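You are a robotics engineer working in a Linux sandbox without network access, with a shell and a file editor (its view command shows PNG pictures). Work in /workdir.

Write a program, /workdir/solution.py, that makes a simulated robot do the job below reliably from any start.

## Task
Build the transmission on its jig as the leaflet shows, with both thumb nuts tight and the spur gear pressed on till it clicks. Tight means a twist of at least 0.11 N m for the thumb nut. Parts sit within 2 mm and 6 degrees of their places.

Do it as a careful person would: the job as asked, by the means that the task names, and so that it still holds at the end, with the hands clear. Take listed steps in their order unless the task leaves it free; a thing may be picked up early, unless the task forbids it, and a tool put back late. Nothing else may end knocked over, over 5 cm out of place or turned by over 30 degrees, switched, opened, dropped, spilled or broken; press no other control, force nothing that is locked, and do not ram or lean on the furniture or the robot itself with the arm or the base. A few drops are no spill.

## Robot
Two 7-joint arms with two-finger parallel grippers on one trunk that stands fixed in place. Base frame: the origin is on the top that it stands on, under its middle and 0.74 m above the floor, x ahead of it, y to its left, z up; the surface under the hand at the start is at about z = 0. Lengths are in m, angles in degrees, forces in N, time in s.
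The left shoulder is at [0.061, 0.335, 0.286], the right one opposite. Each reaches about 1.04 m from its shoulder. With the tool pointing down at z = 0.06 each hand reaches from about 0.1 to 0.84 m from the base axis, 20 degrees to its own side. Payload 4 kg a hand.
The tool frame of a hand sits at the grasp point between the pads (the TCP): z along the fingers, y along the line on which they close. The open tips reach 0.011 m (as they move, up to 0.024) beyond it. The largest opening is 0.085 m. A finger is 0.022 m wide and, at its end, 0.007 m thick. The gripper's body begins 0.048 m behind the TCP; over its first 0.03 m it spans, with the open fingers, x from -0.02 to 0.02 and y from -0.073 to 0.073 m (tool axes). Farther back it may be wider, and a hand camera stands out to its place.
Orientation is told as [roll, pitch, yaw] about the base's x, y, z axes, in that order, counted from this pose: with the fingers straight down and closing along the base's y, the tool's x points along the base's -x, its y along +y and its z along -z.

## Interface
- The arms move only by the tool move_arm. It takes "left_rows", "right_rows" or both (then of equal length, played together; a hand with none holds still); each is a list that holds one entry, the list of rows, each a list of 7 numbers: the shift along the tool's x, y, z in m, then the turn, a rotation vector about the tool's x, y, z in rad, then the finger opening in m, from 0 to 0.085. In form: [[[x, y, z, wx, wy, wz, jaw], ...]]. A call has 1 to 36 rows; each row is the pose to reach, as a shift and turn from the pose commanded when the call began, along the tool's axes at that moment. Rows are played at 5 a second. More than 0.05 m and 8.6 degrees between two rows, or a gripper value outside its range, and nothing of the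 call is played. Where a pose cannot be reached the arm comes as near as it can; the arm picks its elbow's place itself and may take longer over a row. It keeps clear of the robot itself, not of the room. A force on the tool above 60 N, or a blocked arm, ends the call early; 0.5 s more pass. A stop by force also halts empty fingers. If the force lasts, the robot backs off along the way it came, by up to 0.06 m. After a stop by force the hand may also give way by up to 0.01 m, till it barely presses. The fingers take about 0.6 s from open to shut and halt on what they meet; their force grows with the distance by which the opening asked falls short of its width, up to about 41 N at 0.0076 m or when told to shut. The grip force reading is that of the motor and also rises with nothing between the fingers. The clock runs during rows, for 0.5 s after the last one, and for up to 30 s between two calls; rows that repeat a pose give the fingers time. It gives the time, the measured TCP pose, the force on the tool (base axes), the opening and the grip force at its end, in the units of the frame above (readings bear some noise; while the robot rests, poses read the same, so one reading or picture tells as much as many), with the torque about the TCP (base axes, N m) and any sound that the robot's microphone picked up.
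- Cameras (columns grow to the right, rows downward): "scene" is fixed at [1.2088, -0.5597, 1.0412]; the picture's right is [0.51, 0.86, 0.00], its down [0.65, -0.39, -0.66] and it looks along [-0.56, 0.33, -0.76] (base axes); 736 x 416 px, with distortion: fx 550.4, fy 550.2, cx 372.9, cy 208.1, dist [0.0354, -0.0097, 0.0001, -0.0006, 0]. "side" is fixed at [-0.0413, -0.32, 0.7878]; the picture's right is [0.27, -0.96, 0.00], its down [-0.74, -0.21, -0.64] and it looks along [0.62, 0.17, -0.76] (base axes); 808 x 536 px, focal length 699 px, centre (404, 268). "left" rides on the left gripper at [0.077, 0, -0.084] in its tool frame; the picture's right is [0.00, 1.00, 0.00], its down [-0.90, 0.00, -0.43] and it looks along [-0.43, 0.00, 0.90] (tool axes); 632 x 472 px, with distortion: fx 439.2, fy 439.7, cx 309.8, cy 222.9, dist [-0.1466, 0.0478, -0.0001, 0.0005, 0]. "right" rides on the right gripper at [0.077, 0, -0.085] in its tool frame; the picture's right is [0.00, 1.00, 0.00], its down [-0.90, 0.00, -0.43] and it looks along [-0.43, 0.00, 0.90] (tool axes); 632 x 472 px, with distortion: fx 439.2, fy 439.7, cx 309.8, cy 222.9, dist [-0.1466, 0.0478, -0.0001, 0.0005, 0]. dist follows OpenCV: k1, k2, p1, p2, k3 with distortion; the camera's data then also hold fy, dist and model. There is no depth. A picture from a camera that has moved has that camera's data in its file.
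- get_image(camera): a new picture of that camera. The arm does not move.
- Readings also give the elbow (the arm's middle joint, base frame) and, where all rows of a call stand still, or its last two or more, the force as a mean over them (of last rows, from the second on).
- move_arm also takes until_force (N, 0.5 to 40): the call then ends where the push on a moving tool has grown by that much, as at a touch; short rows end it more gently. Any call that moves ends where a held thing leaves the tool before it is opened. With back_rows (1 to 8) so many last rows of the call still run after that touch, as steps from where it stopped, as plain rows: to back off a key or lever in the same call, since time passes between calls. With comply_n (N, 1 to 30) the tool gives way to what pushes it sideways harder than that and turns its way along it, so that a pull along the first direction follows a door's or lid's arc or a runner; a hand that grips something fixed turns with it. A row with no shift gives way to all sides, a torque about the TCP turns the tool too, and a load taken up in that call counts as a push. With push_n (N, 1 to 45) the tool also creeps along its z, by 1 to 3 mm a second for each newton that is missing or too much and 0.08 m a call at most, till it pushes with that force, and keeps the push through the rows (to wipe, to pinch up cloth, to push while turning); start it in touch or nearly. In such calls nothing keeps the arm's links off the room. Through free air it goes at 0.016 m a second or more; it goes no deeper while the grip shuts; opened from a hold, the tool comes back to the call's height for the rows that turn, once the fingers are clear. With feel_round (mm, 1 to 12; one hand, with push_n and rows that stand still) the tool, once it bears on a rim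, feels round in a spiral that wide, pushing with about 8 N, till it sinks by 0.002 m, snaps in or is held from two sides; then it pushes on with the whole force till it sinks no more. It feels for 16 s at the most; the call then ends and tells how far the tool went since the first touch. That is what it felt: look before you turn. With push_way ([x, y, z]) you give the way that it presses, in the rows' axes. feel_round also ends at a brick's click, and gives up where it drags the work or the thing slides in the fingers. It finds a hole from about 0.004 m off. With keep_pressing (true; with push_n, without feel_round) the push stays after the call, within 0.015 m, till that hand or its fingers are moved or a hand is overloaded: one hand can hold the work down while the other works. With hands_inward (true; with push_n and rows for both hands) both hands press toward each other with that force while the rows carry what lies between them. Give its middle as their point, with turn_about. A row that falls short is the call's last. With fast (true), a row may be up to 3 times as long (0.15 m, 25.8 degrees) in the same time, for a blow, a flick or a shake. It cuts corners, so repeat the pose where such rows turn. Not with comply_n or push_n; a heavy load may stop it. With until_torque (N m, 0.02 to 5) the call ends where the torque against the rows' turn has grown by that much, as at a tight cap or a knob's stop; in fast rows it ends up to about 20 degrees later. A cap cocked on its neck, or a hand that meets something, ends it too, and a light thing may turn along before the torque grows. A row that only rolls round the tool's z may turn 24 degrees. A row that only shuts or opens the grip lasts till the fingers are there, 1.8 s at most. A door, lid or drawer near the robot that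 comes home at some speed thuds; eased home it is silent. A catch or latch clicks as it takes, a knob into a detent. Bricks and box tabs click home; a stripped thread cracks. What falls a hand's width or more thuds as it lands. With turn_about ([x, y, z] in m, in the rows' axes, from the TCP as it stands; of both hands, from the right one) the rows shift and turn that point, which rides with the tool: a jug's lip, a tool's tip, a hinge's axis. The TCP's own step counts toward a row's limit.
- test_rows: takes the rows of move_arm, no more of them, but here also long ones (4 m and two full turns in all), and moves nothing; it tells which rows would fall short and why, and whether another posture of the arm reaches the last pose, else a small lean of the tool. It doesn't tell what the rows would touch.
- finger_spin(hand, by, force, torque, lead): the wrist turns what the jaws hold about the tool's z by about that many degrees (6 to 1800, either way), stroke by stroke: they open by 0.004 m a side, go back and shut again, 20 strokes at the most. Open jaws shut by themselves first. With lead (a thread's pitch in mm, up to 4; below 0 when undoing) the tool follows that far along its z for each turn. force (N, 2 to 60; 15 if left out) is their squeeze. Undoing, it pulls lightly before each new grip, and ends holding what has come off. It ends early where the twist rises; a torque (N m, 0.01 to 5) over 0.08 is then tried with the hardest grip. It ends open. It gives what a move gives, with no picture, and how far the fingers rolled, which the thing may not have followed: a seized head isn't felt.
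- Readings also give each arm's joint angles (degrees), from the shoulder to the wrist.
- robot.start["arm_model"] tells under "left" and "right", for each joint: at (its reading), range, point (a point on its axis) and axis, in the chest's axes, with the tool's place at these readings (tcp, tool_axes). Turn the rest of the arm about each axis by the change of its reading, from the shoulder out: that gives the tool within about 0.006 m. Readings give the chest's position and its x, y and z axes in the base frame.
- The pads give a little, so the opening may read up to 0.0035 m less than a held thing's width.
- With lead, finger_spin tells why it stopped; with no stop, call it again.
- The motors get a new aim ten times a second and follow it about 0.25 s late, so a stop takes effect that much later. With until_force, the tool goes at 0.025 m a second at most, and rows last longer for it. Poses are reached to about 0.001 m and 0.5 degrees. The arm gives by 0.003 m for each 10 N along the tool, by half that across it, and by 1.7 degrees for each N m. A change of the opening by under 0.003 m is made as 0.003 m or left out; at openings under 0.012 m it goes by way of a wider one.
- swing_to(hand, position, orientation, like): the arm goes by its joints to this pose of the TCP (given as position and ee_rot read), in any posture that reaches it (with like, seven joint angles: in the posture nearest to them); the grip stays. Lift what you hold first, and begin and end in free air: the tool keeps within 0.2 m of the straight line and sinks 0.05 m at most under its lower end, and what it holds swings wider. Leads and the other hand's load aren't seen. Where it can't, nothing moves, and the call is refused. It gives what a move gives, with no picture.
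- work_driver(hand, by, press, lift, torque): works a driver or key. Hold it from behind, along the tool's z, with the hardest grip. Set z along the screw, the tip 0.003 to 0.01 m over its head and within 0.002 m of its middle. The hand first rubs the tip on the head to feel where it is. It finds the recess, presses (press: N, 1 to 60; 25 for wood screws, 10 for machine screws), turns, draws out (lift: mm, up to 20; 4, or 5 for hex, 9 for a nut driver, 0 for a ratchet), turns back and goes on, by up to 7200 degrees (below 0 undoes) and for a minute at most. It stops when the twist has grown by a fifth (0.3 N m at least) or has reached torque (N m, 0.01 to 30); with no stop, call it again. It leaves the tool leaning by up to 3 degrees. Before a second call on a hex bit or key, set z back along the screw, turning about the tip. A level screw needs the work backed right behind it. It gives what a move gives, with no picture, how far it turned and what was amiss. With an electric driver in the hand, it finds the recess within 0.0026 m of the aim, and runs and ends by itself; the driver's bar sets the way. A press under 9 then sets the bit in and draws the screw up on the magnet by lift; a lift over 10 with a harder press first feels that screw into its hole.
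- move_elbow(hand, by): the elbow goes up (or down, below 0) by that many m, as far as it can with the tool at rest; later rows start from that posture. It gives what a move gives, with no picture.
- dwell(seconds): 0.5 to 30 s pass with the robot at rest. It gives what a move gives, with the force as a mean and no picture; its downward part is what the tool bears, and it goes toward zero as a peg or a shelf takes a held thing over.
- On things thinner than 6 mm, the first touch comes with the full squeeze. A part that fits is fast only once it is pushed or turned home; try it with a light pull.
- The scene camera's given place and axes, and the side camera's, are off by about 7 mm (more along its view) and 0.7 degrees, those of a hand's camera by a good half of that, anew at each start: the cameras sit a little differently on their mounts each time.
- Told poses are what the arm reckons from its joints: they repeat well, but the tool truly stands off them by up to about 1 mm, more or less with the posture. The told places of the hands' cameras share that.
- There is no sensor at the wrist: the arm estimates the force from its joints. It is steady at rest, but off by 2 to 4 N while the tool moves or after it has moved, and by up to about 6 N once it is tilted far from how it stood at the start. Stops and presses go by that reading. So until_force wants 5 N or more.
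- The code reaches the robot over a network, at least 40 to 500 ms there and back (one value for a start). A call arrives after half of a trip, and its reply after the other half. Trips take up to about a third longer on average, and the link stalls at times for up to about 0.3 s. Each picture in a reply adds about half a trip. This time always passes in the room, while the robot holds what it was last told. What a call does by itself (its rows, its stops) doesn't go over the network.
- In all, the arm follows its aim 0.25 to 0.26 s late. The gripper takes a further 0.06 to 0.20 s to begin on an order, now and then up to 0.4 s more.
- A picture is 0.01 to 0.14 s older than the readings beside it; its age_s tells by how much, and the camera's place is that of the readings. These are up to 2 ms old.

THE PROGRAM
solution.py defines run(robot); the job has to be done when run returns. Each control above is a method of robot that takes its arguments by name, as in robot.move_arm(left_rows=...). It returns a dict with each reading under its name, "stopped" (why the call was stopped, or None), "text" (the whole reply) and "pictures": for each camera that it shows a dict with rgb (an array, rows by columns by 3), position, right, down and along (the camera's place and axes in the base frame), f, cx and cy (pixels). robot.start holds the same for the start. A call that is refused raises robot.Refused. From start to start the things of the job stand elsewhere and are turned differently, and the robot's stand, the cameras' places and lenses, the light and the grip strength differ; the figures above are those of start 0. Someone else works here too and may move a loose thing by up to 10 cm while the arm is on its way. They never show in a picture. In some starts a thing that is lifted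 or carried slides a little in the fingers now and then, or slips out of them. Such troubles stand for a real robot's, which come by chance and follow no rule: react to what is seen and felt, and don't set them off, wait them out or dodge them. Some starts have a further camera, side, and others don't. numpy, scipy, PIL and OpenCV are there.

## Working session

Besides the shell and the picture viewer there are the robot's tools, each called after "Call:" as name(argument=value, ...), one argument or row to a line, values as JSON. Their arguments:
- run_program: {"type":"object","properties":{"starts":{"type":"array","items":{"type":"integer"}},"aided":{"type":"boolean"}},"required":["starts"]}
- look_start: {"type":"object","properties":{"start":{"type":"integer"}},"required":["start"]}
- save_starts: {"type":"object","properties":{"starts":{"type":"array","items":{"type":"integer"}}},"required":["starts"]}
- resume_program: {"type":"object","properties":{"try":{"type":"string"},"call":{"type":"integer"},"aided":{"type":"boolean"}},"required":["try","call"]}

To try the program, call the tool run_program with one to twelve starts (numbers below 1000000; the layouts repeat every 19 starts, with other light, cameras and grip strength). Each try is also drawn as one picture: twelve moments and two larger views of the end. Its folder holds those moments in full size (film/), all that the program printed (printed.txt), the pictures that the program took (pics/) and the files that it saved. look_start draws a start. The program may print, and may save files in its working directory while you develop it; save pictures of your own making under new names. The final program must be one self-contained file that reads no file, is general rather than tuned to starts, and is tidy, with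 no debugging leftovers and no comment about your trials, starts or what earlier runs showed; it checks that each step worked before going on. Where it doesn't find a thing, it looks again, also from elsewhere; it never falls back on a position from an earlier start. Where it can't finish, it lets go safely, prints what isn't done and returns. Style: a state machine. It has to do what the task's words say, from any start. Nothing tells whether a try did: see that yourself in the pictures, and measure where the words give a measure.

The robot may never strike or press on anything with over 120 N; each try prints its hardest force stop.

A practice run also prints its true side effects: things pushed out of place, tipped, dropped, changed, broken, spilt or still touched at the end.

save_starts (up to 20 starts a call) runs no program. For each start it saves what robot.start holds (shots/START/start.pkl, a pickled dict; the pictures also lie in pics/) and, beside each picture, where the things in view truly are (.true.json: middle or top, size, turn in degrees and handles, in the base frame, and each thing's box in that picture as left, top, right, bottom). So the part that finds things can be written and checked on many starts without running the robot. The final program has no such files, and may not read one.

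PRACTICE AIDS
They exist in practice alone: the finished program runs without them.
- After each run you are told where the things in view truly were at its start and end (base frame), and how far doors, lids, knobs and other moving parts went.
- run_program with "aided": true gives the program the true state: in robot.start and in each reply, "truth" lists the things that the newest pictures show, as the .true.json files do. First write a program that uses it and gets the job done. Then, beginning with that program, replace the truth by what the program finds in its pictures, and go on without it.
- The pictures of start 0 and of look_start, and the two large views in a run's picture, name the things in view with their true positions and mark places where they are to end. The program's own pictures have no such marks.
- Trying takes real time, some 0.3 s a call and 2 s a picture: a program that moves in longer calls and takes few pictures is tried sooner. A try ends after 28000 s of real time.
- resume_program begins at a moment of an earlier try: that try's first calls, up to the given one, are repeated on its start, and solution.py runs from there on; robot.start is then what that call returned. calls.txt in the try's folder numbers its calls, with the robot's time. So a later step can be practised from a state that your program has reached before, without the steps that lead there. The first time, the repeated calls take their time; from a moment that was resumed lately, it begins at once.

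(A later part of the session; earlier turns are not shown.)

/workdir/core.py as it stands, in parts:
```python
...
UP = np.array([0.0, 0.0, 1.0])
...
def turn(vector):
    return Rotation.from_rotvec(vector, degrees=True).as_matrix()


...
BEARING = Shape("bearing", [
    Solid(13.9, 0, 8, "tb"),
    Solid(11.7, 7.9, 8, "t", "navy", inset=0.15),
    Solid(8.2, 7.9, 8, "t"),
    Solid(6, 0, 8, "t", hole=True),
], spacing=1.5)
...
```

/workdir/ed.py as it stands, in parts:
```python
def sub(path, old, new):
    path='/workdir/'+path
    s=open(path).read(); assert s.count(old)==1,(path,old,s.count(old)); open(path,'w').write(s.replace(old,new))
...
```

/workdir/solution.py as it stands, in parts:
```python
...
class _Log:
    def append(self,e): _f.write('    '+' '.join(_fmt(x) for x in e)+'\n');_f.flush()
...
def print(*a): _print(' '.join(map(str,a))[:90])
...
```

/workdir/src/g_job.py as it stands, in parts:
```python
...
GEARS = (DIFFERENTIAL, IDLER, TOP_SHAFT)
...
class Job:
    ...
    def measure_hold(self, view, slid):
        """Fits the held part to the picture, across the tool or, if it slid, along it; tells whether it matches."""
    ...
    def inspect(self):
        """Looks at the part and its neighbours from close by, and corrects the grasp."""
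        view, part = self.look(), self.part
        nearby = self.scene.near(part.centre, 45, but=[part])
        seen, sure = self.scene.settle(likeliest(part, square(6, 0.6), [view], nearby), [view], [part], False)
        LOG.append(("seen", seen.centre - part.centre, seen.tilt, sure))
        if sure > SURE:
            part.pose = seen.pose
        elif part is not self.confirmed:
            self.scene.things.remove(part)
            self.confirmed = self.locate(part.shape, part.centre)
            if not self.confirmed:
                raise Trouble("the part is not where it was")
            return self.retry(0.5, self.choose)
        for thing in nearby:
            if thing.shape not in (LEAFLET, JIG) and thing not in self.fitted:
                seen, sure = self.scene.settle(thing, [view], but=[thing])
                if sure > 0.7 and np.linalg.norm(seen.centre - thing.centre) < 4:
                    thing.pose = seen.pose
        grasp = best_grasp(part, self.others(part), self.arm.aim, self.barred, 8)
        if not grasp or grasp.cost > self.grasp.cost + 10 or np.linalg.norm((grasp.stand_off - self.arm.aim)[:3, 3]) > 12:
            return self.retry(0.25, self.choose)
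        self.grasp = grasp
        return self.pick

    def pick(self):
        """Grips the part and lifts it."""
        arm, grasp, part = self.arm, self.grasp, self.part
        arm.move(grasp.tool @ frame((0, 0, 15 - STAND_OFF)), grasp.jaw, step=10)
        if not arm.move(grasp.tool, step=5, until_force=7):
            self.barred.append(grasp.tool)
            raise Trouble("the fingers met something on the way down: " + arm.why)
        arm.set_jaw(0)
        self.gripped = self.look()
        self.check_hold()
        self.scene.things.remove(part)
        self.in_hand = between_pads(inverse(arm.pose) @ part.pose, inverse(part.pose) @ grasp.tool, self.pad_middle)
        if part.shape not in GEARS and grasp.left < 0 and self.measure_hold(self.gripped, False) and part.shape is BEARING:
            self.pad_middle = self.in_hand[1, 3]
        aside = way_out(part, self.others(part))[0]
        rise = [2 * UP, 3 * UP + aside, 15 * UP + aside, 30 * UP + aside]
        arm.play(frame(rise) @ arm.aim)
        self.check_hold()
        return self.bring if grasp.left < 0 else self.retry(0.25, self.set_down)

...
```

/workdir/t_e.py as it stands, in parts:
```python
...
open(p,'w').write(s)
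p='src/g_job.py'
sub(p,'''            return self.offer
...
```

```bash
cd /workdir && cat src/d_vision.py src/e_scene.py
```

```text
# ---------------------------------------------------------------- pictures

# Lowest and highest log red and log blue (over green) and log brightness, against the table's.
PAINTS = {
    "table": ((-0.05, -0.05, -1.0), (0.05, 0.05, 1.0)),
    "steel": ((0.05, -0.33, -1.3), (0.25, -0.03, 2.0)),
    "white": ((0.07, -0.18, -0.2), (0.2, -0.02, 2.0)),
    "paper": ((0.07, -0.25, -0.5), (0.25, -0.02, 2.0)),
    "black": ((0.02, -0.42, -4.0), (0.3, -0.01, -0.7)),
    "cream": ((0.08, -0.4, -0.5), (0.21, -0.19, 2.0)),
    "brass": ((0.03, -2.0, -2.0), (0.34, -0.42, 2.0)),
    "wood": ((0.25, -0.52, -1.0), (0.46, -0.24, 1.0)),
    "red": ((0.5, -0.4, -3.0), (3.0, 0.15, 1.0)),
    "blue": ((-5.0, 0.02, -3.0), (-0.38, 0.8, 1.0)),
    "navy": ((-0.38, 0.06, -1.5), (0.12, 0.6, 1.0)),
}


def log_colours(rgb):
    r, g, b = np.moveaxis(np.log(cv2.GaussianBlur(rgb.astype(np.float32), (0, 0), 0.8) + 6), -1, 0)
    return np.stack([r - g, b - g, (r + g + b) / 3], -1)


def sample(image, uv):
    rows = uv.astype(np.float32).reshape(len(uv), -1, 2)
    values = cv2.remap(image, rows[..., 0], rows[..., 1], cv2.INTER_LINEAR, borderMode=cv2.BORDER_CONSTANT)
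    return values.reshape(uv.shape[:-1] + image.shape[2:])


def blot(size, outlines):
    """A picture with 1 inside the outlines, each a set of pixels."""
    mask = np.zeros(size, np.float32)
    for uv in outlines:
        cv2.fillConvexPoly(mask, cv2.convexHull((16 * uv).astype(np.int32)), 1, shift=4)
    return mask


def nudge(x):
    return frame(x[:3], turn(x[3:6]))


class Camera:
    """The hand camera: where it sits on the tool, how far off that it truly is, the table's hue."""

    def __init__(self, picture, tool):
        axes = Rotation.from_matrix(np.array([picture["right"], picture["down"], picture["along"]], float).T)
        self.on_tool = inverse(tool) @ frame(np.array(picture["position"]) * 1000, axes.as_matrix())
        self.error = np.eye(4)
        self.table_hue = None


class View:
    """One picture of the hand camera; news is 1 where it shows something that an earlier one did not."""

    def __init__(self, camera, picture, tool, gap):
        self.camera, self.tool, self.gap = camera, tool, gap
        self.rgb, self.news = picture["rgb"], None
        self.told = tool @ camera.on_tool
        self.focal = np.array([picture["f"], picture.get("fy", picture["f"])])
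        self.middle = np.array([picture["cx"], picture["cy"]])
        self.lens = np.array(picture.get("dist", np.zeros(5)), float)

    @property
    def pose(self):
        return self.told @ self.camera.error

    @property
    def eye(self):
        return self.pose[:3, 3]

    def pixels(self, q):
        """Where points given in the camera's frame show."""
        x, y = (np.clip(q[..., k] / np.maximum(q[..., 2], 1), -1.3, 1.3) for k in (0, 1))
        k1, k2, p1, p2, k3 = self.lens
        r = x * x + y * y
        gain = 1 + r * (k1 + r * (k2 + r * k3))
        bent = np.stack([x * gain + 2 * p1 * x * y + p2 * (r + 2 * x * x),
                         y * gain + 2 * p2 * x * y + p1 * (r + 2 * y * y)], -1)
        return bent * self.focal + self.middle

    def project(self, points):
        return self.pixels(carry(inverse(self.pose), points))

    def covered(self, bodies, margin=2):
        """1 where the bodies, each a set of points, show, and in a margin round them."""
        return cv2.dilate(blot(self.rgb.shape[:2], map(self.project, bodies)), np.ones((2 * margin + 1,) * 2))

    @lru_cache(16)
    def clear(self):
        """1 where the picture shows the room, 0 on the fingers and the border."""
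        fingers = self.covered([carry(self.tool, box) for box in finger_boxes(self.gap)])
        return np.pad(1 - fingers[6:-6, 6:-6], 6)

    def shows(self, points, things=()):
        seen = sample(self.clear(), self.project(points)) > 0.9
        for thing in things:
            if seen.any():
                seen[seen] = ~thing.hides(points[seen], self.eye)
        return seen

    @lru_cache(10)
    def colours(self):
        colours = log_colours(self.rgb) - np.r_[self.camera.table_hue, 0].astype(np.float32)
        table = np.linalg.norm(colours[..., :2], axis=-1) < 0.06
        colours[..., 2] -= np.median(colours[..., 2][table if table.any() else ~table])
        return colours

    @lru_cache(24)
    def paint(self, name):
        """1 where the picture has a paint, 0 elsewhere."""
        return self.news if name == "new" else cv2.inRange(self.colours(), *PAINTS[name]).astype(np.float32) / 255

    def compare(self, before, where):
        """Notes where this picture is unlike an earlier one from the same place."""
        then, now, window = before.colours(), self.colours(), np.ones((5, 5))
        apart = np.maximum(now - cv2.dilate(then, window), cv2.erode(then, window) - now)
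        self.news = where * (apart > [0.1, 0.1, 0.3]).any(-1)

    @lru_cache(14)
    def grain(self, blur):
        """The direction of the edges at each pixel, as cosine and sine of twice its angle."""
        soft = cv2.GaussianBlur(np.sqrt(self.rgb, dtype=np.float32), (0, 0), blur)
        gx, gy = (cv2.Sobel(soft, cv2.CV_32F, k, 1 - k) * (blur / 8) for k in (1, 0))
        xx, yy, xy = (gx * gx).sum(-1), (gy * gy).sum(-1), (gx * gy).sum(-1)
        return np.stack([xx - yy, 2 * xy], -1) * (self.clear() / (xx + yy + 0.3 ** 2))[..., None]

    def edges(self, thing, others):
        """The visible edge points of a thing, in its own frame, and their normals in the picture."""
        points, tangents = thing.shape.edges(carry(inverse(thing.pose), self.eye[None])[0])
        seen = self.shows(carry(thing.pose, points), [thing, *others])
        points, tangents = points[seen], tangents[seen]
        way = unit(self.project(carry(thing.pose, points + 0.05 * tangents)) - self.project(carry(thing.pose, points)))
        return points, way[:, ::-1] * [1, -1]

    def scale(self, point):
        """Pixels for each mm at a point."""
        return self.focal[0] / np.linalg.norm(point - self.eye)

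    def nearest_edges(self, uv, normals, reach, breadth):
        """For each pixel, the offset along its normal to the likeliest edge, and that edge's contrast."""
        steps = np.arange(-np.ceil(reach) - 3, np.ceil(reach) + 3.1, 0.5)
        across = uv[:, None] + steps[:, None] * normals[:, None]
        along = (normals[:, ::-1] * [1, -1])[:, None]
        profile = np.mean([sample(self.rgb, across + k * breadth * along) for k in np.linspace(-1, 1, 5)], 0)
        slope = 2 * np.linalg.norm(gaussian_filter1d(profile, 1.6, axis=1, order=1), axis=2)
        peak = (slope == maximum_filter(slope, (1, 3))) & (np.abs(steps) <= reach)
        appeal = peak * np.sqrt(slope) * np.exp(-(steps / reach) ** 2)
        best = np.clip(appeal.argmax(1), 1, len(steps) - 2)
        before, at, after = (slope[np.arange(len(uv)), best + k] for k in (-1, 0, 1))
        offset = steps[best] + 0.25 * (before - after) / np.minimum(before - 2 * at + after, -1e-6)
        return np.where(peak.any(1), offset, reach), at * peak.any(1)


def align(thing, views, spread, others=(), axes=np.eye(3), reaches=(4, 3, 2.5, 2, 2)):
    """Fits a thing's edges to the pictures; gives the moved thing and the share of its edges that match.

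    spread tells how far it may shift along, and turn about, the given axes. Where there are several
    pictures, each may also shift a little by itself, for the arm's error in its posture.
    """
    slack = [0.5 * view.scale(thing.centre) if len(views) > 1 else 0.001 for view in views]
    pivot, spread = frame(thing.centre, axes), np.r_[spread, np.repeat(slack, 2)]
    local, x = inverse(pivot) @ thing.pose, np.zeros(len(spread))
    for reach in reaches:
        now = Thing(thing.shape, pivot @ nudge(x) @ local)
        trials = np.array([pivot @ nudge(x[:6] + 0.01 * step) @ local for step in np.eye(6)])
        normal, pull, matches = np.diag(spread ** -2), -x / spread ** 2, []
        for k, view in enumerate(views):
            points, normals = view.edges(now, others)
            if len(points) < 8:
                continue
            own, slopes = slice(6 + 2 * k, 8 + 2 * k), np.zeros((len(x), len(points)))
            uv, scale = view.project(carry(now.pose, points)), view.scale(now.centre)
            offset, contrast = view.nearest_edges(uv + x[own], normals, reach, max(1.0, 1.1 * scale))
            slopes[:6], slopes[own] = np.sum((view.project(carry(trials, points)) - uv) * normals, -1) / 0.01, normals.T
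            weight = np.clip(contrast / 8 - 0.15, 0, 1) / (1 + (3 * offset / reach) ** 2)
            weight /= max(1, weight.sum() / 25)
            normal += (slopes * weight) @ slopes.T
            pull += (slopes * weight) @ offset
            matches.append((np.abs(offset) < 0.7 + 0.3 * scale) & (contrast > 2.5))
        x += np.linalg.solve(normal, pull)
    return Thing(thing.shape, pivot @ nudge(x) @ local), np.concatenate(matches).mean() if matches else 0.0


def likeness(thing, shifts, views, others=()):
    """How well the pictures show the thing's edges and its paints, at each of some shifts."""
    edges, paints = [], []
    for view in views:
        points, normals = view.edges(thing, others)
        if len(points) < 8:
            continue
        slide = view.project(thing.centre + shifts) - view.project(thing.centre[None])
        uv = view.project(carry(thing.pose, points)) + slide[:, None]
        twice = np.c_[normals[:, 0] ** 2 - normals[:, 1] ** 2, 2 * normals[:, 0] * normals[:, 1]]
        blur = 1.0 if view.scale(thing.centre) < 1.8 else 1.8
        edges.append(np.sum(sample(view.grain(blur), uv) * twice, -1))
        spots = carry(thing.pose, thing.shape.spots)
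        seen = view.shows(spots, [thing, *others])
        for name in set(thing.shape.paints[seen]):
            uv = view.project(spots[seen & (thing.shape.paints == name)]) + slide[:, None]
            paints.append(sample(view.paint(name), uv))
    if not paints:
        return np.zeros(len(shifts)), np.zeros(len(shifts))
    return np.hstack(edges).mean(1), np.hstack(paints).mean(1)


def likeliest(thing, shifts, views, others=()):
    """The thing at that shift where the pictures look most like it."""
    edges, paints = likeness(thing, shifts, views, others)
    return thing.moved(shifts[np.argmax(2 * edges + paints)])


def sureness(thing, match, views, others, painted=True):
    """How sure it is that the pictures show a fitted thing, from 0 to 1."""
    edges, paints = likeness(thing, np.zeros((1, 3)), views, others)
    return match * np.clip(edges[0] / 0.15, 0, 1) * (min(1, paints[0] / 0.5) if painted else 1)


def slide(thing, before, after):
    """By how many pixels a held thing shows shifted from one picture to the next; inf if it looks unlike."""
    on = before.covered(thing.bodies)[..., None]
    then, now = before.grain(1.2) * on, after.grain(1.2)
    scores = cv2.matchTemplate(now, then[16:-16, 16:-16], cv2.TM_CCORR)
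    if scores.max() < 0.25 * np.linalg.norm(then) * np.linalg.norm(now * on):
        return np.inf
    return np.linalg.norm(np.array(np.unravel_index(scores.argmax(), scores.shape)) - 16)


LOG = []

# ---------------------------------------------------------------- finding things

CELL = 4.0
GRID = np.stack(np.meshgrid(np.arange(110, 1010, CELL), np.arange(-364, 260, CELL), [0.0]), -1)[:, :, 0]
LEAFLET_SLOPE = 63.0
SURE = 0.55
WIDE_REACHES = (12, 9, 7, 5, 4, 3, 2.5, 2)

# The tilts in which a part lies still on a level top, and the yaws in which a large thing looks different.
RESTS = {BEARING: (0, 90), DIFFERENTIAL: (0, 40.5, 90, 126), IDLER: (0, 49, 90, 127), TOP_SHAFT: (0, 90),
         COVER: (0, 176), NUT: (0, 90, 180), SPUR: (0, 180)}
YAWS = {JIG: range(0, 360, 10), COVER: range(0, 360, 10), BLOCK: range(0, 180, 6)}
PALE = (TOP_SHAFT, SPUR, DIFFERENTIAL)
VIVID = (COVER, NUT, IDLER)


def square(half, step, axes=np.eye(3)[:2]):
    ticks = np.arange(-half, half + 0.01, step)
    return np.stack(np.meshgrid(ticks, ticks), -1).reshape(-1, 2) @ axes


def resting(shape, axes, spot):
    """The thing turned by axes, with its middle over a spot and its lowest point at the spot's height."""
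    middle = axes @ shape.centre
    return Thing(shape, frame(spot - [middle[0], middle[1], (shape.hull @ axes[2]).min()], axes))


def attitude(yaw, tilt, spin=0):
    return turn(UP * yaw) @ turn([0, tilt, 0]) @ turn(UP * spin)


def attitudes(shape):
    """The axes of a shape for all the ways in which it can lie."""
    step = 20 if shape is COVER else 12
    return [attitude(yaw, tilt, spin) for tilt in range(0, 97 if shape is BEARING else 181, step)
            for yaw in np.linspace(0, 360, int(360 * np.sin(np.radians(tilt)) / step) + 1, endpoint=False)
            for spin in (range(0, 360, step) if shape is COVER else [0])]


def tilted(thing, tilt=None):
    """The thing turned about its middle to a tilt; a round one also gets its y axis level."""
    axes, shape = thing.pose[:3, :3], thing.shape
    axis = -axes[:, 2] if shape is BEARING and thing.tilt > 90 else axes[:, 2]
    turned = attitude(heading(axis), angle_between(axis, UP) if tilt is None else tilt)
    if shape is COVER:
        turned = turn(swing(axis, turned[:, 2])) @ axes
    return Thing(shape, frame(thing.centre - turned @ shape.centre, turned))


def showing(views, point):
    """The pictures that show a point, the nearest first."""
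    return sorted([view for view in views if view.shows(point[None])[0]], key=lambda view: -view.scale(point))


def with_news(views, shape):
    """The pictures that tell what is new on the jig; a vivid shape shows better by its paint."""
    return [view for view in views if view.news is not None and shape not in VIVID]


def bodies_of(things):
    return [body for thing in things for body in thing.bodies]


def from_above(views, paint, heights, known=()):
    """For each cell of the grid, the share of the pictures that show a paint at its height."""
    points = GRID + np.asarray(heights)[..., None] * UP
    found, seen = np.zeros((2,) + GRID.shape[:2])
    for view in views:
        uv = view.project(points)
        weight = sample(view.clear() * (1 - view.covered(bodies_of(known), 3)), uv)
        found, seen = found + weight * sample(view.paint(paint), uv), seen + weight
    return found / np.maximum(seen, 0.5)


def peaks(found, shape, count):
    """The spots of the grid round which most is found, in patches of the shape's size."""
    size, spots = 0.45 * shape.radius / CELL, []
    found = cv2.GaussianBlur(found, (0, 0), size) - 0.6 * cv2.GaussianBlur(found, (0, 0), 3 * size)
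    found[np.linalg.norm(GRID - SHOULDER, axis=-1) > 1000] = 0
    while len(spots) < count and found.max() > 0.02:
        spots.append(GRID[np.unravel_index(found.argmax(), found.shape)])
        found[np.abs(GRID - spots[-1]).max(-1) < max(17, shape.radius / 2)] = 0
    return spots


def outline_fits(shape, views, clues, centre, reach, options):
    """The shape in each of some attitudes, placed near a centre so that its outline takes in most clues; best first."""
    cell, own = shape.radius / 20, 26
    ticks, half = np.arange(-reach, reach + 0.01, max(1, cell)), int(own + 1.8 * reach / cell)
    centres = centre + np.stack(np.meshgrid(ticks, ticks, ticks), -1).reshape(len(ticks) ** 2, -1, 3)
    patches, fits = [], []
    for view, image in zip(views, clues):
        shrink, uv = view.scale(centre) * cell, view.project(centre[None])[0]
        grid = uv + shrink * np.stack(np.meshgrid(*[np.arange(-half, half + 1)] * 2), -1)
        patch = sample(cv2.GaussianBlur(image, (0, 0), shrink / 2), grid)
        patches.append((view, uv, shrink, patch, (view.project(centres) - uv) / shrink + half - own))
    for axes in options:
        thing = Thing(shape, frame(centre - axes @ shape.centre, axes))
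        scores = -1e4 * (centres[..., 2] + thing.hull[:, 2].min() - centre[2] < -2.5)
        for view, uv, shrink, patch, places in patches:
            outline = blot((2 * own + 1,) * 2, [(view.project(body) - uv) / shrink + own for body in thing.bodies])
            scores += sample(cv2.matchTemplate(patch, outline, cv2.TM_CCORR), places)
        fits.append((scores.max(), thing.moved(centres.reshape(-1, 3)[scores.argmax()] - centre)))
    return [thing for _, thing in sorted(fits, key=lambda fit: -fit[0])]


def calibrate(jig, views):
    """Finds the camera's error on its mount, and the jig, from pictures taken round the jig."""
    camera, sights = views[0].camera, []
    for view in views:
        starts = []
        for nearer, yaw in product((-8, 0, 8), (-6, -3, 0, 3, 6)):
            start = Thing(JIG, frame(nearer * unit(view.eye - jig.centre)) @ jig.pose @ flat(yaw=yaw))
            shifts = square(18, 1.5)
            scores = likeness(start, shifts, [view])[0]
            starts.append((scores.max(), Thing(JIG, frame(shifts[scores.argmax()]) @ start.pose)))
        tries = [align(start, [view], [8, 8, 8, 0.7, 0.7, 2], reaches=(6, 5, 4, 3, 2.5, 2, 2))
                 for _, start in sorted(starts, key=lambda s: -s[0])[:3]]
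        seen, match = max(tries, key=lambda t: t[1])
        if match > 0.65:
            sights.append((view.told, carry(inverse(view.pose) @ seen.pose, JIG.points[::10])))
    if len(sights) < 3:
        raise Trouble("the jig shows in too few pictures")

    def misfit(x):
        points = carry(flat(x[6], x[7], 0, x[8]), JIG.points[::10])
        apart = np.ravel([carry(told @ nudge(x), seen) - points for told, seen in sights])
        return np.r_[apart / np.sqrt(len(points)) / 0.3, x[:6] / [3, 3, 6, 0.4, 0.4, 0.4]]

    x = least_squares(misfit, np.r_[np.zeros(6), jig.pose[:2, 3], heading(jig.pose[:3, 0])]).x
    camera.error = nudge(x)
    View.clear.cache_clear()
    LOG.append(('calibrated', x, len(sights), np.sqrt((misfit(x)[:-6] ** 2).sum() / len(sights)) * 0.3))
    return Thing(JIG, flat(x[6], x[7], 0, x[8]))


def find_leaflet(views):
    """The leaflet, from the line along which its paper meets the table."""
    paper = from_above(views, "paper", 2.0).astype(np.float32)
    paper[GRID[..., 1] < 0] = 0
    best = (0.3, None)
    for yaw in np.arange(-40, 40.1, 1.0):
        turned = carry(flat(560, 120, 0, yaw), GRID - [560, -50, 0])
        strip = cv2.blur(sample(paper, (turned - GRID[0, 0])[..., :2] / CELL), (int(420 / CELL), 2),
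                         borderType=cv2.BORDER_CONSTANT)
        step = strip[2:] - strip[:-2]
        row, column = np.unravel_index(step.argmax(), step.shape)
        if step[row, column] > best[0]:
            foot = (turned[row, column] + turned[row + 1, column]) / 2
            best = step[row, column], flat(*foot, yaw) @ frame(axes=turn([LEAFLET_SLOPE, 0, 0]))
    return None if best[1] is None else Thing(LEAFLET, best[1])


class Scene:
    """What is known to stand on the table."""

    def __init__(self):
        self.things = []

    def near(self, point, reach, but=()):
        return [t for t in self.things if t not in but and np.linalg.norm(t.centre - point) < reach + t.shape.radius]

    def floor(self, points):
        """The height of what lies under points."""
        height = np.zeros(points.shape[:-1])
        for thing in self.things:
            if thing.shape in (JIG, BLOCK, COVER) and thing.tilt < 5:
                for level in sorted({s.z0 if s.hole else s.z1 for s in thing.shape.solids}):
                    z = thing.pose[2, 3] + level
                    under = thing.distance(points * [1, 1, 0] + (z - 0.7) * UP) < 0
                    height = np.where(under, np.maximum(height, z), height)
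        return height

    def alike(self, shape):
        """The known things whose paint may be taken for the shape's."""
        return [t for t in self.things if t.shape in (LEAFLET, shape) or shape in PALE]

    def painted(self, shape, views, known):
        """For each cell of the grid, how much of the shape's paint shows there beside the known things."""
        paint = shape.paints[0]
        return from_above(views, paint, self.floor(GRID) + shape.spots[shape.paints == paint, 2].mean(), known)

    def leads(self, shape, views):
        """The spots where the shape's paint, or something new, shows beside the known things."""
        new = from_above(with_news(views, shape), "new", self.floor(GRID) + 10)
        return peaks(np.maximum(new, self.painted(shape, views, self.alike(shape))), shape, 3)

    def settle(self, thing, views, but=(), painted=True):
        """Fits a resting thing to the pictures; gives it and how sure that is."""
        others = self.near(thing.centre, 80, but)
        large = thing.shape in YAWS
        spread = [6, 6, 0.2, 0.15, 0.15, 6 if large or thing.tilt > 3 else 0.01]
        thing, match = align(thing, views, spread, others, reaches=WIDE_REACHES if large else (5, 4, 3, 2.5, 2, 2))
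        return thing, sureness(thing, match, views, others, painted)

    def guesses(self, shape, seed, views):
        """The likeliest upright pose round a seed for each level and yaw, with its score."""
        shifts = square(max(12, shape.radius // 4), 1.5 if shape.radius < 40 else 3)
        others = self.near(seed, 80)
        levels = self.floor(seed + shifts)
        for level, yaw in product(np.unique(levels), YAWS.get(shape, [0])):
            if np.mean(levels == level) > 0.08:
                thing = resting(shape, turn(UP * yaw), seed + level * UP)
                edges, paints = likeness(thing, shifts, views, others)
                scores = (2 * edges + paints) - (levels != level)
                yield scores.max(), thing.moved(shifts[scores.argmax()])

    def free(self, thing):
        """Whether a thing stands in no known thing's place."""
        return not any(t.distance(thing.hull).min() < -4.5
                       or t.shape is thing.shape and np.linalg.norm(t.centre - thing.centre) < 8 for t in self.things)

    def find(self, shape, views):
        """Looks for the upright shape on the bare table, then beside the known things, then on them."""
        spots, count = GRID[::5, ::5].reshape(-1, 3), 2 if shape in YAWS else 8
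        best = None, 0.0
        for seeds in (peaks(self.painted(shape, views, self.things), shape, count),
                      peaks(self.painted(shape, views, [t for t in self.things if t.shape is LEAFLET]), shape, count),
                      [] if shape in YAWS else spots[self.floor(spots) > 0]):
            guesses = []
            for seed in seeds if best[1] < SURE else ():
                guesses += self.guesses(shape, seed, showing(views, seed + shape.centre[2] * UP)[:4])
            for _, guess in sorted(guesses, key=lambda g: -g[0])[:4]:
                thing, sure = self.settle(guess, showing(views, guess.centre)[:5])
                if sure > best[1] and self.free(thing):
                    best = thing, sure
        return best

    def clues(self, shape, view):
        """For each pixel, from -1 to 1, whether it shows something that is not known and may be the shape."""
        strange = np.clip(np.linalg.norm(view.colours()[..., :2], axis=-1) / 0.025 - 3.2, -1, 1)
        strange = np.minimum(strange, 1 - 1.1 * view.covered(bodies_of(self.things), 3))
        own = view.paint(shape.paints[0]) * (1 - view.covered(bodies_of(self.alike(shape)), 3))
        return np.where(own + (0 if view.news is None else view.news) > 0, 1, strange) * view.clear()

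    def poses(self, shape, views, clues, spot):
        """The poses near a spot that fit the pictures, each with how sure it is and how well it would lie so."""
        others, shifts = self.near(spot, 110), np.array(list(product(np.arange(-1.6, 1.7, 0.8), repeat=3)))
        starts, alike = [], np.s_[:3, ::2] if shape is COVER else np.s_[:3, 2:3]
        for thing in outline_fits(shape, views, clues, spot, 24, attitudes(shape)):
            untried = [rest for rest in RESTS[shape] if all(abs(start.tilt - rest) > 8 for start in starts)]
            unlike = all(angle_between(thing.pose[alike].T, start.pose[alike].T).max() > 30 for start in starts)
            if len(starts) < 4 and unlike or any(abs(thing.tilt - rest) < 6.1 for rest in untried):
                starts.append(thing)
        for start in starts:
            turns = turn(list(product(*[(-10, -5, 0, 5, 10)] * 2, (-10, -5, 0, 5, 10) if shape is COVER else [0])))
            finer = outline_fits(shape, views, clues, start.centre, shape.radius / 5, start.pose[:3, :3] @ turns)
            finer = [likeliest(thing, shifts, views, others) for thing in finer[:8]]
            finer.sort(key=lambda thing: -likeness(thing, np.zeros((1, 3)), views, others)[0][0])
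            fits = [align(guess, views, [5, 5, 5, 10, 10, 10 if shape is COVER else 0.01], others,
                          guess.pose[:3, :3], (9, 7, 5, 4, 3, 2.5, 2, 2)) for guess in finer[:3]]
            thing, match = max(fits, key=lambda fit: fit[1])
            thing, low = tilted(thing), thing.hull[:, 2].min()
            gap = min([low] + [other.distance(thing.hull).min() for other in others])
            yield thing, sureness(thing, match, views, others), -0.1 * max(0, abs(gap) - 1.2)
            tilt = min(RESTS[shape], key=lambda rest: abs(rest - thing.tilt))
            level = min(self.floor(thing.hull), key=lambda height: abs(height - low))
            still = resting(shape, tilted(thing, tilt).pose[:3, :3], thing.centre * [1, 1, 0] + level * UP)
            yield *self.settle(still, views), 0.2 - 0.1 * max(0, abs(still.centre[2] - thing.centre[2]) - 1.2)

    def study(self, shape, views, spot):
        """Looks for a shape that may lie any way up near a spot; gives it and how sure it is."""
        clues, others = [self.clues(shape, view) for view in views], self.near(spot, 110)
        poses, best = list(self.poses(shape, views, clues, spot)), (-np.inf, None, 0.0)
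        counts = np.array([sum(len(view.edges(thing, others)[0]) for view in views) for thing, *_ in poses])
        for (thing, sure, likely), share in zip(poses, counts / max(1, counts.mean())):
            inside = np.concatenate([image[view.covered(thing.bodies, 0) > 0] for view, image in zip(views, clues)])
            filled = inside.sum() / max(1, len(inside))
            explained = share * likeness(thing, np.zeros((1, 3)), views, others)[0][0]
            score = sure + filled + likely + 3 * explained
            LOG.append(("pose", thing.centre, thing.tilt, sure, filled, likely, score))
            if score > best[0] and self.free(thing):
                best = score, thing, sure * np.clip(filled / 0.2, 0, 1)
        return best[1:]
```

```bash
cd /workdir && cat src/f_plan.py; cat dev/rec.py dev/slip.py tr3.sh
```

```text
# ---------------------------------------------------------------- planning

CAMERA_AHEAD = np.diag([1.0, -1.0, -1.0])
STAND_OFF = 60.0
MARGIN = 20.0
STEEPEST = 65.0
LEANS = (0, -10, 10, -20, 20, -28, 28, -35, 35, -41, 41, -47, 47, -53, 53)
ALL_ROUND = tuple(range(-180, 180, 9))
POST = Shape("post", [Solid(65, 0, 450)])
ROBOT_POSTS = [Thing(POST, flat(x, y)) for x, y in ((0, 0), (60, -335), (60, 335))]

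# Tilts from which a part that is let go settles into the next lower one in which it lies still.
TOPPLES = {BEARING: (15, 30, 45), COVER: (20, 40, 55, 68), NUT: (8, 16, 24, 100, 110), SPUR: (20, 40, 55, 68)}


@dataclass
class Pinch:
    """Where the pads can pinch a shape: their tips lie at some depth beyond a point at one of some heights.

    fits tells whether the part can go into its seat from this pinch, if the tool does not lean.
    """
    width: float
    heights: tuple
    spins: tuple = tuple(range(0, 360, 15))
    x: float = 0.0
    y: float = 0.0
    fits: bool = True
    leans: tuple = LEANS
    depths: tuple = (0,)


def rolling(width, heights, depths, **more):
    """A pinch across the widest disc, from any side, to turn a part over."""
    return Pinch(width, heights, fits=False, leans=ALL_ROUND, depths=depths, **more)


PINCHES = {
    BEARING: [Pinch(27.5, (3.2, 4.4)), rolling(27.5, (4,), (2, 5, 9))],
    DIFFERENTIAL: [Pinch(11.1, (36, 40, 45, 49)), rolling(51.6, (23.4,), (4, 8, 12))],
    IDLER: [Pinch(8.0, (29.3, 31.5, 34)), rolling(29.0, (19,), (3, 6, 9))],
    TOP_SHAFT: [Pinch(9.9, (31, 35, 39, 41.5)), rolling(21.0, (19.2,), (3, 7))],
    COVER: [Pinch(64.9, (2.5, 5, 8), (0, -10, 10)),
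            Pinch(64.9, (2.5, 5, 8), (180, 170, 190), fits=False),
            *[Pinch(19.5, (2.5, 5, 8), (spin,), STUD_X, y, False) for y in (-37, 37) for spin in (90, 270)],
            *[rolling(64.9, (7,), (2, 6, 10), spins=(spin,)) for spin in (0, 180)]],
    NUT: [Pinch(18.6, (4, 6, 8.5)), rolling(18.6, (6, 10), (1.5, 4))],
    SPUR: [Pinch(17.7, (7, 9, 11)), rolling(53.4, (2.5,), (3, 6, 9))],
}


@dataclass
class Grasp:
    """left is the least tilt in which the part can be set down from this grasp; below 0 it can be fitted."""
    tool: np.ndarray
    width: float
    jaw: float
    left: float
    cost: float

    @property
    def stand_off(self):
        return self.tool @ frame((0, 0, -STAND_OFF))


def distances(points, things, most):
    """How near each point comes to the things."""
    room = np.full(points.shape[:-1], float(most))
    for thing in things:
        near = np.sum((points - thing.centre) ** 2, -1) < (thing.shape.radius + most) ** 2
        room[near] = np.minimum(room[near], thing.distance(points[near]))
    return room


def clearance(points, things, most=25.0):
    return distances(points, things, most).min()


def swept(points, way, step=5.0):
    """The points at steps along a straight way."""
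    return points + np.linspace(0, 1, int(np.linalg.norm(way) / step) + 2)[:, None, None] * way


def turned_by(a, b):
    """The angle between the axes of poses."""
    return np.degrees(np.arccos(np.clip((np.sum(a[..., :3, :3] * b[..., :3, :3], (-1, -2)) - 1) / 2, -1, 1)))


def crowding(room):
    return 1.5 * max(0, 7 - room) ** 2


def slant(tools):
    return angle_between(tools[..., :3, 2], -UP)


def releases(shape, in_hand, width):
    """The tilts in which a held part can be set down, least first, each with the tool's pose over the spot."""
    lean = np.degrees(np.arctan2(-in_hand[0, 2], -in_hand[2, 2]))
    for tilt in sorted(RESTS[shape] + TOPPLES.get(shape, ())):
        for pitch in sorted({wrap(tilt - lean), wrap(-tilt - lean)}, key=abs):
            part = resting(shape, turn([0, pitch, 0]) @ FINGERS_DOWN @ in_hand[:3, :3], np.zeros(3))
            tool = part.pose @ inverse(in_hand)
            if abs(pitch) <= STEEPEST and carry(tool, hand_points(width))[:, 2].min() > 1.5:
                yield tilt, tool


@lru_cache
def pinches_of(shape):
    """All pinches of a shape in its own frame: the tool's poses, the widths, the tilts left and the costs."""
    table = []
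    for pinch in PINCHES[shape]:
        spins = frame((pinch.x, pinch.y, 0), turn(np.outer(pinch.spins, UP)))
        for lean, height, depth, offset in product(pinch.leans, pinch.heights, pinch.depths, (0, -7, 7)):
            tools = (spins @ frame(height * UP, turn([0, lean, 0]) @ CAMERA_AHEAD)
                     @ frame((offset, 0, depth - overhang(pinch.width))))
            left, release = next(releases(shape, inverse(tools[0]), pinch.width), (None, None))
            if left is None or shape.distance(carry(tools[0], hand_points(pinch.width + 2.6))).min() < 1.1:
                continue
            cost = abs(offset) + 1.5 * (max(pinch.depths) - depth + 4 if depth else height - min(pinch.heights))
            if pinch.fits and lean == 0:
                left = -1
            else:
                cost += 45 + 0.6 * left + (slant(release) / 16) ** 2
            table += [(tool, pinch.width, left, cost + 4 * (shape is COVER and spin % 90 > 0))
                      for tool, spin in zip(tools, pinch.spins)]
    return [np.array(column) for column in zip(*table)]


def grasp_options(part, others, tool, barred, most_turn):
    """The grasps of a part that are in reach and not plainly blocked, the cheapest first."""
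    tools, widths, lefts, costs = pinches_of(part.shape)
    tools = part.pose @ tools
    backed, turns = tools @ frame((0, 0, -STAND_OFF)), turned_by(tools, tool)
    costs = (costs + 15 * ~(in_reach(tools, 1) & in_reach(backed, 1)) + 12 * np.abs(tools[:, 2, 1])
             + (slant(tools) / 16) ** 2 + turns / 25)
    usable = in_reach(tools) & in_reach(backed) & (slant(tools) < STEEPEST) & (turns <= most_turn)
    for failed in barred:
        usable &= turned_by(tools, failed) > 14
    options = sorted((costs[k] + extra, k, min(OPEN, widths[k] + spare))
                     for k in np.flatnonzero(usable) for spare, extra in ((16, 0), (8, 5)))
    for first in range(0, len(options), 100):
        batch = options[first:first + 100]
        points = np.array([carry(tools[k], hand_sketch(jaw)) for _, k, jaw in batch])
        for (cost, k, jaw), room in zip(batch, np.minimum(distances(points, others, 2), points[..., 2]).min(1)):
            if room > 1:
                yield Grasp(tools[k], widths[k], jaw, lefts[k], cost)


def best_grasp(part, others, tool, barred=(), most_turn=180):
    """The cheapest grasp at which the hand touches nothing else, or None."""
    best = None
    for grasp in islice(grasp_options(part, others, tool, barred, most_turn), 1500):
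        if best and best.cost <= grasp.cost:
            break
        shut = carry(grasp.tool, hand_points(grasp.width + 2.6))
        coming = swept(carry(grasp.tool, hand_points(grasp.jaw)), -STAND_OFF * grasp.tool[:3, 2], 8)
        room = min(clearance(shut, others, 7), clearance(coming, others, 7))
        grasp.cost += crowding(room)
        if room > 1 and min(shut[:, 2].min(), coming[..., 2].min()) > 1.2 and clearance(coming, [part], 2) > 1.1:
            best = min(best or grasp, grasp, key=lambda g: g.cost)
    return best


def between_pads(in_hand, meant, middle):
    """A part's pose in the tool frame once the pads have squared and centred it; meant is the tool on the part."""
    axis = in_hand[:3, 2]
    axes = turn(swing(axis, axis * [1, 0, 1])) @ in_hand[:3, :3]
    return frame(carry(in_hand, meant[None, :3, 3])[0] * [1, 0, 1] + [0, middle, 0] - axes @ meant[:3, 3], axes)


def set_downs(shape, in_hand, width, here, bare, things):
    """Tool poses that set a held part down on a free spot from where a better grasp takes it, with how it then lies."""
    spots = GRID[::6, ::6][minimum_filter(bare, int(2 * shape.radius / CELL) + 6)[::6, ::6]]
    spots = spots[(spots[:, 0] > 360) & (spots[:, 0] < 700) & (np.abs(spots[:, 1] + 140) < 140)]
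    room = np.min([thing.distance(spots[:, None] + np.outer([4, 20, 40], UP)).min(1) for thing in things], 0)
    costs = np.linalg.norm(spots - here[:3, 3], axis=1) / 30 + np.maximum(0, 50 + shape.radius - room)
    body = np.r_[hand_points(width + 12), carry(in_hand, shape.hull)]
    for tilt, release in releases(shape, in_hand, width):
        rest = max(rest for rest in RESTS[shape] if rest <= tilt)
        for spot in spots[np.argsort(costs)[:24:2]]:
            tools = frame(spot, turn(np.outer(range(0, 360, 20), UP))) @ release
            for tool in tools[np.argsort(turned_by(tools, here))]:
                ways = np.array([tool, frame(45 * UP) @ tool, tool @ frame((0, 0, -STAND_OFF))])
                if in_reach(ways, 1).all() and clearance(swept(carry(tool, body), 45 * UP, 15), things) > 12:
                    lying = resting(shape, tilted(Thing(shape, tool @ in_hand), rest).pose[:3, :3], spot)
                    grasp = best_grasp(lying, things, tool)
                    if grasp and grasp.left < rest and (rest > 0 or grasp.cost < 15):
                        yield tool, lying


def way_out(part, others):
    """The step aside that lets a part rise freely, and the room that it then has."""
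    def room(step):
        return clearance(swept(carry(part.pose, part.shape.hull) + step + 4 * UP, 60 * UP, 3), others, 4)

    steps = [np.zeros(3)] + [size * turn(UP * yaw)[:, 0] for size in (4, 8) for yaw in range(0, 360, 30)]
    step = max(steps, key=lambda s: room(s) - 0.05 * np.linalg.norm(s))
    return step, room(step)


def viewpoints(point, camera, things):
    """Tool poses in reach from which the camera looks at a point, with the directions it looks in."""
    yaw, lean, side, far = np.array(list(product(range(0, 360, 20), (0, 15, 30, 42), range(0, 360, 45), (190, 240)))).T
    axes = turn(np.c_[lean * np.cos(np.radians(side)), lean * np.sin(np.radians(side)), 0 * lean]) @ turn(np.outer(yaw, UP))
    eyes = frame(axes=axes @ FINGERS_DOWN) @ camera.on_tool
    tools = frame(point - eyes[:, :3, 3] - far[:, None] * eyes[:, :3, 2], axes @ FINGERS_DOWN)
    for k in np.flatnonzero(in_reach(tools, 1) & (eyes[:, 2, 2] < -0.6) & ((lean > 0) | (side == 0))):
        hand = carry(tools[k], hand_points(OPEN))
        if hand[:, 2].min() > 75 and clearance(hand, things) > 20:
            yield tools[k], eyes[k, :3, 2], lean[k] / 3 + far[k] / 5


def routes(arm, goal, body, things, step):
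    """Ways to a tool pose, as rows, along which the body (points in the tool frame) keeps clear; the lowest first."""
    start, end = stance_of(arm.aim), stance_of(goal)
    ends = carry(np.array([arm.aim, goal]), body)[:, None]
    at_ends = np.minimum(distances(ends, things, MARGIN), ends[..., 2]).min(-1, keepdims=True) - 1.5
    end[5] = start[5] + wrap(end[5] - start[5])
    heights = [0] + [height for height in (80, 110, 140, 170, 220) if height > min(start[2], end[2]) + 10]
    for by_home, height, extra_turn in product((False, True), heights, (0, -360, 360)):
        last = end + [0, 0, 0, 0, 0, extra_turn]
        high = [np.r_[s[:2], max(s[2], height), s[3:]] for s in (start, last)]
        middle = [np.r_[HOME[:5], (start[5] + last[5]) / 2]] if by_home else []
        stances = [start, high[0], *middle, high[1], last]
        poses = tool_pose(between(stances, 12, 4))
        roll = np.unwrap(np.r_[arm.roll, posture(poses)[3]], period=360)
        if abs(roll[-1]) < 180 and in_reach(poses[3:], -0.5).all():
            points = carry(poses, body)
            needed = (at_ends + 0.3 * np.linalg.norm((points - ends)[..., :2], axis=-1)).min(0)
            if np.all(np.minimum(distances(points, things, MARGIN), points[..., 2]) >= np.minimum(needed, MARGIN - 2)):
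                yield tool_pose(between(stances, step))
import pickle as _pk, time as _tm
_job=None;_f=open('trace.txt','w');_n=[0]
def _fmt(v):
    if isinstance(v,np.ndarray): return np.array2string(v,precision=2,suppress_small=True,max_line_width=200)
    if isinstance(v,(float,np.floating)): return f'{v:.2f}'
    if isinstance(v,(tuple,list)): return '('+' '.join(_fmt(x) for x in v)+')'
    return str(v)
class _Log:
    def append(self,e): _f.write('    '+' '.join(_fmt(x) for x in e)+'\n');_f.flush()
LOG=_Log()
class _Robot:
    def __init__(s,r): s.r=r;s.start=r.start;s.Refused=r.Refused;s.calls=0;s.truth=r.start.get('truth')
    def __getattr__(s,k):
        f=getattr(s.r,k)
        def g(**a):
            s.calls+=1;r=f(**a)
            if r.get('truth'): s.truth=r['truth']
            L=[l for l in r.get('text','').split('\n') if l.startswith(('heard','stopped')) and 'as much as was asked' not in l or 'out of reach' in l or 'fall short' in l]
            if L: LOG.append(('!',s.calls,k,' | '.join(L)[:300]))
            return r
        return g
_SH={x.name:x for x in (JIG,BLOCK,LEAFLET,BEARING,DIFFERENTIAL,IDLER,TOP_SHAFT,COVER,NUT,SPUR,POST)}
_CL={c.__name__:c for c in (Thing,Grasp,Scene,Camera)}
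def _pack(o,memo):
    if isinstance(o,Shape): return ('@shape',o.name)
    if isinstance(o,Step): return ('@step',o.name)
    if type(o).__name__ in _CL:
        if id(o) in memo: return ('@ref',id(o))
        memo.add(id(o));return ('@obj',type(o).__name__,id(o),{k:_pack(v,memo) for k,v in vars(o).items()})
    if isinstance(o,View): return ('@view',o.run,o.n,_pack(o.camera,memo),np.packbits(o.news>0) if o.news is not None else None)
    if isinstance(o,list): return [_pack(x,memo) for x in o]
    return o
def _unpack(o,memo):
    if isinstance(o,tuple) and o and isinstance(o[0],str) and o[0][:1]=='@':
        if o[0]=='@shape': return _SH[o[1]]
        if o[0]=='@step': return [x for x in STEPS if x.name==o[1]][0]
        if o[0]=='@view':
            run=o[1] or RESUME[0];d=_pk.load(open(f'/workdir/runs/{run}/v{o[2]:03d}.pkl','rb'));v=View(_unpack(o[3],memo),d['pic'],d['tool'],d['gap']);v.run,v.n=run,o[2]
            if o[4] is not None: v.news=np.unpackbits(o[4]).reshape(v.rgb.shape[:2]).astype(np.float32)
            return v
        if o[0]=='@ref': return memo[o[1]]
        c=globals()[o[1]];x=memo[o[2]]=c.__new__(c);x.__dict__.update({k:_unpack(v,memo) for k,v in o[3].items()})
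        return x
    if isinstance(o,list): return [_unpack(x,memo) for x in o]
    return o
def _save(job,name):
    memo=set();d={k:_pack(v,memo) for k,v in vars(job).items() if k not in('robot','arm','prepare')}
    with open('states.pkl','ab') as f: _pk.dump((job.robot.calls,name,d,job.arm.aim,job.arm.jaw,job.arm.heard),f)
def _restore(job,run,call):
    with open(f'/workdir/runs/{run}/states.pkl','rb') as f:
        while True:
            c,name,d,aim,jaw,heard=_pk.load(f)
            if c==call: break
    memo={};job.__dict__.update({k:_unpack(v,memo) for k,v in d.items()});job.arm.aim,job.arm.jaw,job.arm.heard=aim,jaw,heard;job.robot.calls=call
    return name
def _wrap(name):
    f=getattr(Job,name)
    def g(self):
        _f.write(f"[{self.robot.calls} t{self.arm.reply['time_s']:.0f} c{_tm.process_time():.0f} m{__import__('resource').getrusage(0).ru_maxrss//1024}] {self.step.name}: {name} q{_fmt(self.arm.reading('joint angles').round())}\n");_f.flush();self._state=name;_save(self,name)
        try: return f(self)
        except Exception as e:
            _f.write(f'    TROUBLE {type(e).__name__} {e}\n');_f.flush();raise
    setattr(Job,name,g)
for _k,_v in list(vars(Job).items()):
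    if _k in 'prepare survey search study choose inspect pick set_down bring offer press screw tighten check recover finish'.split() or _k in globals().get('MORE_STATES',()): _wrap(_k)
def _look(self):
    self.arm.rest();p=self.robot.get_image(camera='right')['pictures']['right'];v=View(self.camera,p,self.arm.pose,self.arm.gap)
    d=dict(pic=p,tool=self.arm.pose,work=self.work,gap=self.arm.gap,state=self._state,step=self.step.name,error=self.camera.error,on_tool=self.camera.on_tool,hue=self.camera.table_hue,in_hand=self.in_hand,
           things=[(t.shape.name,t.pose) for t in self.scene.things],fitted=[(t.shape.name,t.pose) for t in self.fitted],part=self.part and (self.part.shape.name,self.part.pose),truth=self.robot.truth,call=self.robot.calls)
    _pk.dump(d,open(f'v{_n[0]:03d}.pkl','wb'));LOG.append(('view',_n[0]));v.run,v.n=None,_n[0];_n[0]+=1
    return v
Job.look=_look
_print=print
def print(*a): _print(' '.join(map(str,a))[:90])
def run(robot):
    global _job
    cv2.setNumThreads(1)
    r=_Robot(robot)
    if 'RESUME' in globals():
        if 'right' not in (r.start.get('pictures') or {}): r.start=dict(r.start,pictures=robot.get_image(camera='right')['pictures'])
        _job=Job(r);_job.prepare=getattr(_job,_restore(_job,*RESUME))
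    else: _job=Job(r)
    try: _job.run()
    except Exception as e:
        import traceback;_f.write('    CRASH '+traceback.format_exc());_f.flush();print('CRASH',repr(e)[:150])
# practice only: open the fingers on the way, once for each step, to get fallen parts
_rng=np.random.default_rng();_done=set();_rows=Arm.rows;_play=Arm.play;_cut=[None]
def _r(self,poses,jaw):
    rows=_rows(self,poses,jaw)
    if _cut[0] is not None:
        for r in rows[_cut[0]:]: r[6]=min(85,_job.grasp.width+14)/1000
    return rows
def _p(self,poses,jaw=None,**o):
    j=_job
    if j and j.in_hand is not None and j._state=='bring' and j.step.name not in _done:
        _done.add(j.step.name)
        if _rng.random()<SLIP.get(j.step.shape,0):
            poses=poses[:20];poses=np.r_[poses,poses[-1:],poses[-1:]][:20];_cut[0]=int(_rng.integers(0,max(1,len(poses)-2)) if _rng.random()>OVER else max(0,len(poses)-4))
            LOG.append(('INJECT',_cut[0],len(poses),poses[_cut[0]][:3,3].round()))
            _play(self,poses,jaw,**o);_cut[0]=None
            _play(self,self.aim[None],0);return True
    return _play(self,poses,jaw,**o)
Arm.rows=_r;Arm.play=_p
SLIP={BEARING:.5,DIFFERENTIAL:1,IDLER:1,TOP_SHAFT:1,COVER:.7,NUT:.7,SPUR:.7};OVER=.15
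#!/bin/bash
# tr3.sh run regex : like tr2, without poses/kept/jig lines
grep -v "^    pose\|^    kept\|^    jig\|^    view\|move_elbow\|^    stock" runs/$1/trace.txt | sed 's/ q\[.*//; s/  */ /g; s/\[ /[/g; s/ \]/]/g; s/ c[0-9]*\( m[0-9]*\)\?\]/]/; s/TROUBLE Trouble/T:/; s/; the commanded.*//; s/ (right hand)//; s/\.\([] ]\)/\1/g' | cut -c1-${W:-110} | awk '/ down /{n++; last=$0; next} {if(n){print " ("n")" last; n=0} print}' | awk '/^\[/{printf "\n%s",$0; next}{printf " |%s",$0}' | grep -E "$2" | grep -v ": search$" | cut -c1-${L:-330} | head -${N:-40}
```

```bash
cd /workdir && cp -r src /tmp/src_v6 && cat > build.py <<'E'
import sys,glob,re
parts=sorted(glob.glob('src/*.py'))
txt=''.join(open(p).read() for p in parts)
open('core.py','w').write(txt)
if sys.argv[1:]==['--final']:
    txt=txt.replace('\n\nLOG = []\n','\n')
    txt=''.join(l for l in txt.splitlines(True) if not l.strip().startswith('LOG.append'))
    txt=re.sub(r'\n{4,}','\n\n\n',txt).rstrip('\n')+'\n'
    assert 'LOG' not in txt
else:
    for t in sys.argv[1:]: txt+='\n\n'+open(t).read()
open('solution.py','w').write(txt)
print(len(txt.split('\n')),'lines')
E
python3 build.py --final && python3 - <<'E'
import ast,re,collections
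src=open('solution.py').read();t=ast.parse(src)
names=collections.Counter()
for n in ast.walk(t):
    if isinstance(n,ast.Name) and isinstance(n.ctx,ast.Load): names[n.id]+=1
    if isinstance(n,ast.Attribute) and isinstance(n.ctx,ast.Load): names[n.attr]+=1
defs=[]
for n in ast.walk(t):
    if isinstance(n,(ast.FunctionDef,ast.ClassDef)): defs.append(n.name)
    if isinstance(n,(ast.Import,ast.ImportFrom)): defs+=[a.asname or a.name for a in n.names]
    if isinstance(n,ast.Name) and isinstance(n.ctx,ast.Store): defs.append(n.id)
    if isinstance(n,ast.Attribute) and isinstance(n.ctx,ast.Store): defs.append(n.attr)
print('unused',sorted({d for d in defs if not names[d]}))
# unused locals per function
for f in ast.walk(t):
    if isinstance(f,ast.FunctionDef):
        st={n.id for n in ast.walk(f) if isinstance(n,ast.Name) and isinstance(n.ctx,ast.Store)}|{a.arg for a in f.args.args}
        ld={n.id for n in ast.walk(f) if isinstance(n,ast.Name) and isinstance(n.ctx,ast.Load)}
        u=st-ld-{'_','self'}
        if u: print(f.name,u)
for i,l in enumerate(src.split('\n'),1):
    if len(l)>120: print(i,len(l),l.strip()[:70])
E
```

```text
1747 lines
unused ['_', '__init__']
1184 124 axes = turn(np.c_[lean * np.cos(np.radians(side)), lean * np.sin(np.ra
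1565 122 if not grasp or grasp.cost > self.grasp.cost + 10 or np.linalg.norm((g
1582 123 if part.shape not in GEARS and grasp.left < 0 and self.measure_hold(se
```

```bash
cd /workdir && python3 - <<'E'
from ed import sub
sub('src/f_plan.py','''    axes = turn(np.c_[lean * np.cos(np.radians(side)), lean * np.sin(np.radians(side)), 0 * lean]) @ turn(np.outer(yaw, UP))
''','''    axes = turn(lean[:, None] * turn(np.outer(side, UP))[:, :, 0]) @ turn(np.outer(yaw, UP))
''')
sub('src/g_job.py','''        if not grasp or grasp.cost > self.grasp.cost + 10 or np.linalg.norm((grasp.stand_off - self.arm.aim)[:3, 3]) > 12:
''','''        if (not grasp or grasp.cost > self.grasp.cost + 10
                or np.linalg.norm((grasp.stand_off - self.arm.aim)[:3, 3]) > 12):
''')
sub('src/g_job.py','''        if part.shape not in GEARS and grasp.left < 0 and self.measure_hold(self.gripped, False) and part.shape is BEARING:
''','''        measured = part.shape not in GEARS and grasp.left < 0 and self.measure_hold(self.gripped, False)
        if measured and part.shape is BEARING:
''')
E
python3 build.py dev/rec.py; ls runs | tail -5; du -sh runs; df -h /workdir | tail -1
```

```text
1854 lines
034_start110
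034_start111
034_start112
034_start113
035_start107
6.8G	runs
/dev/vda        252G  8.3G   73G  11% /
```

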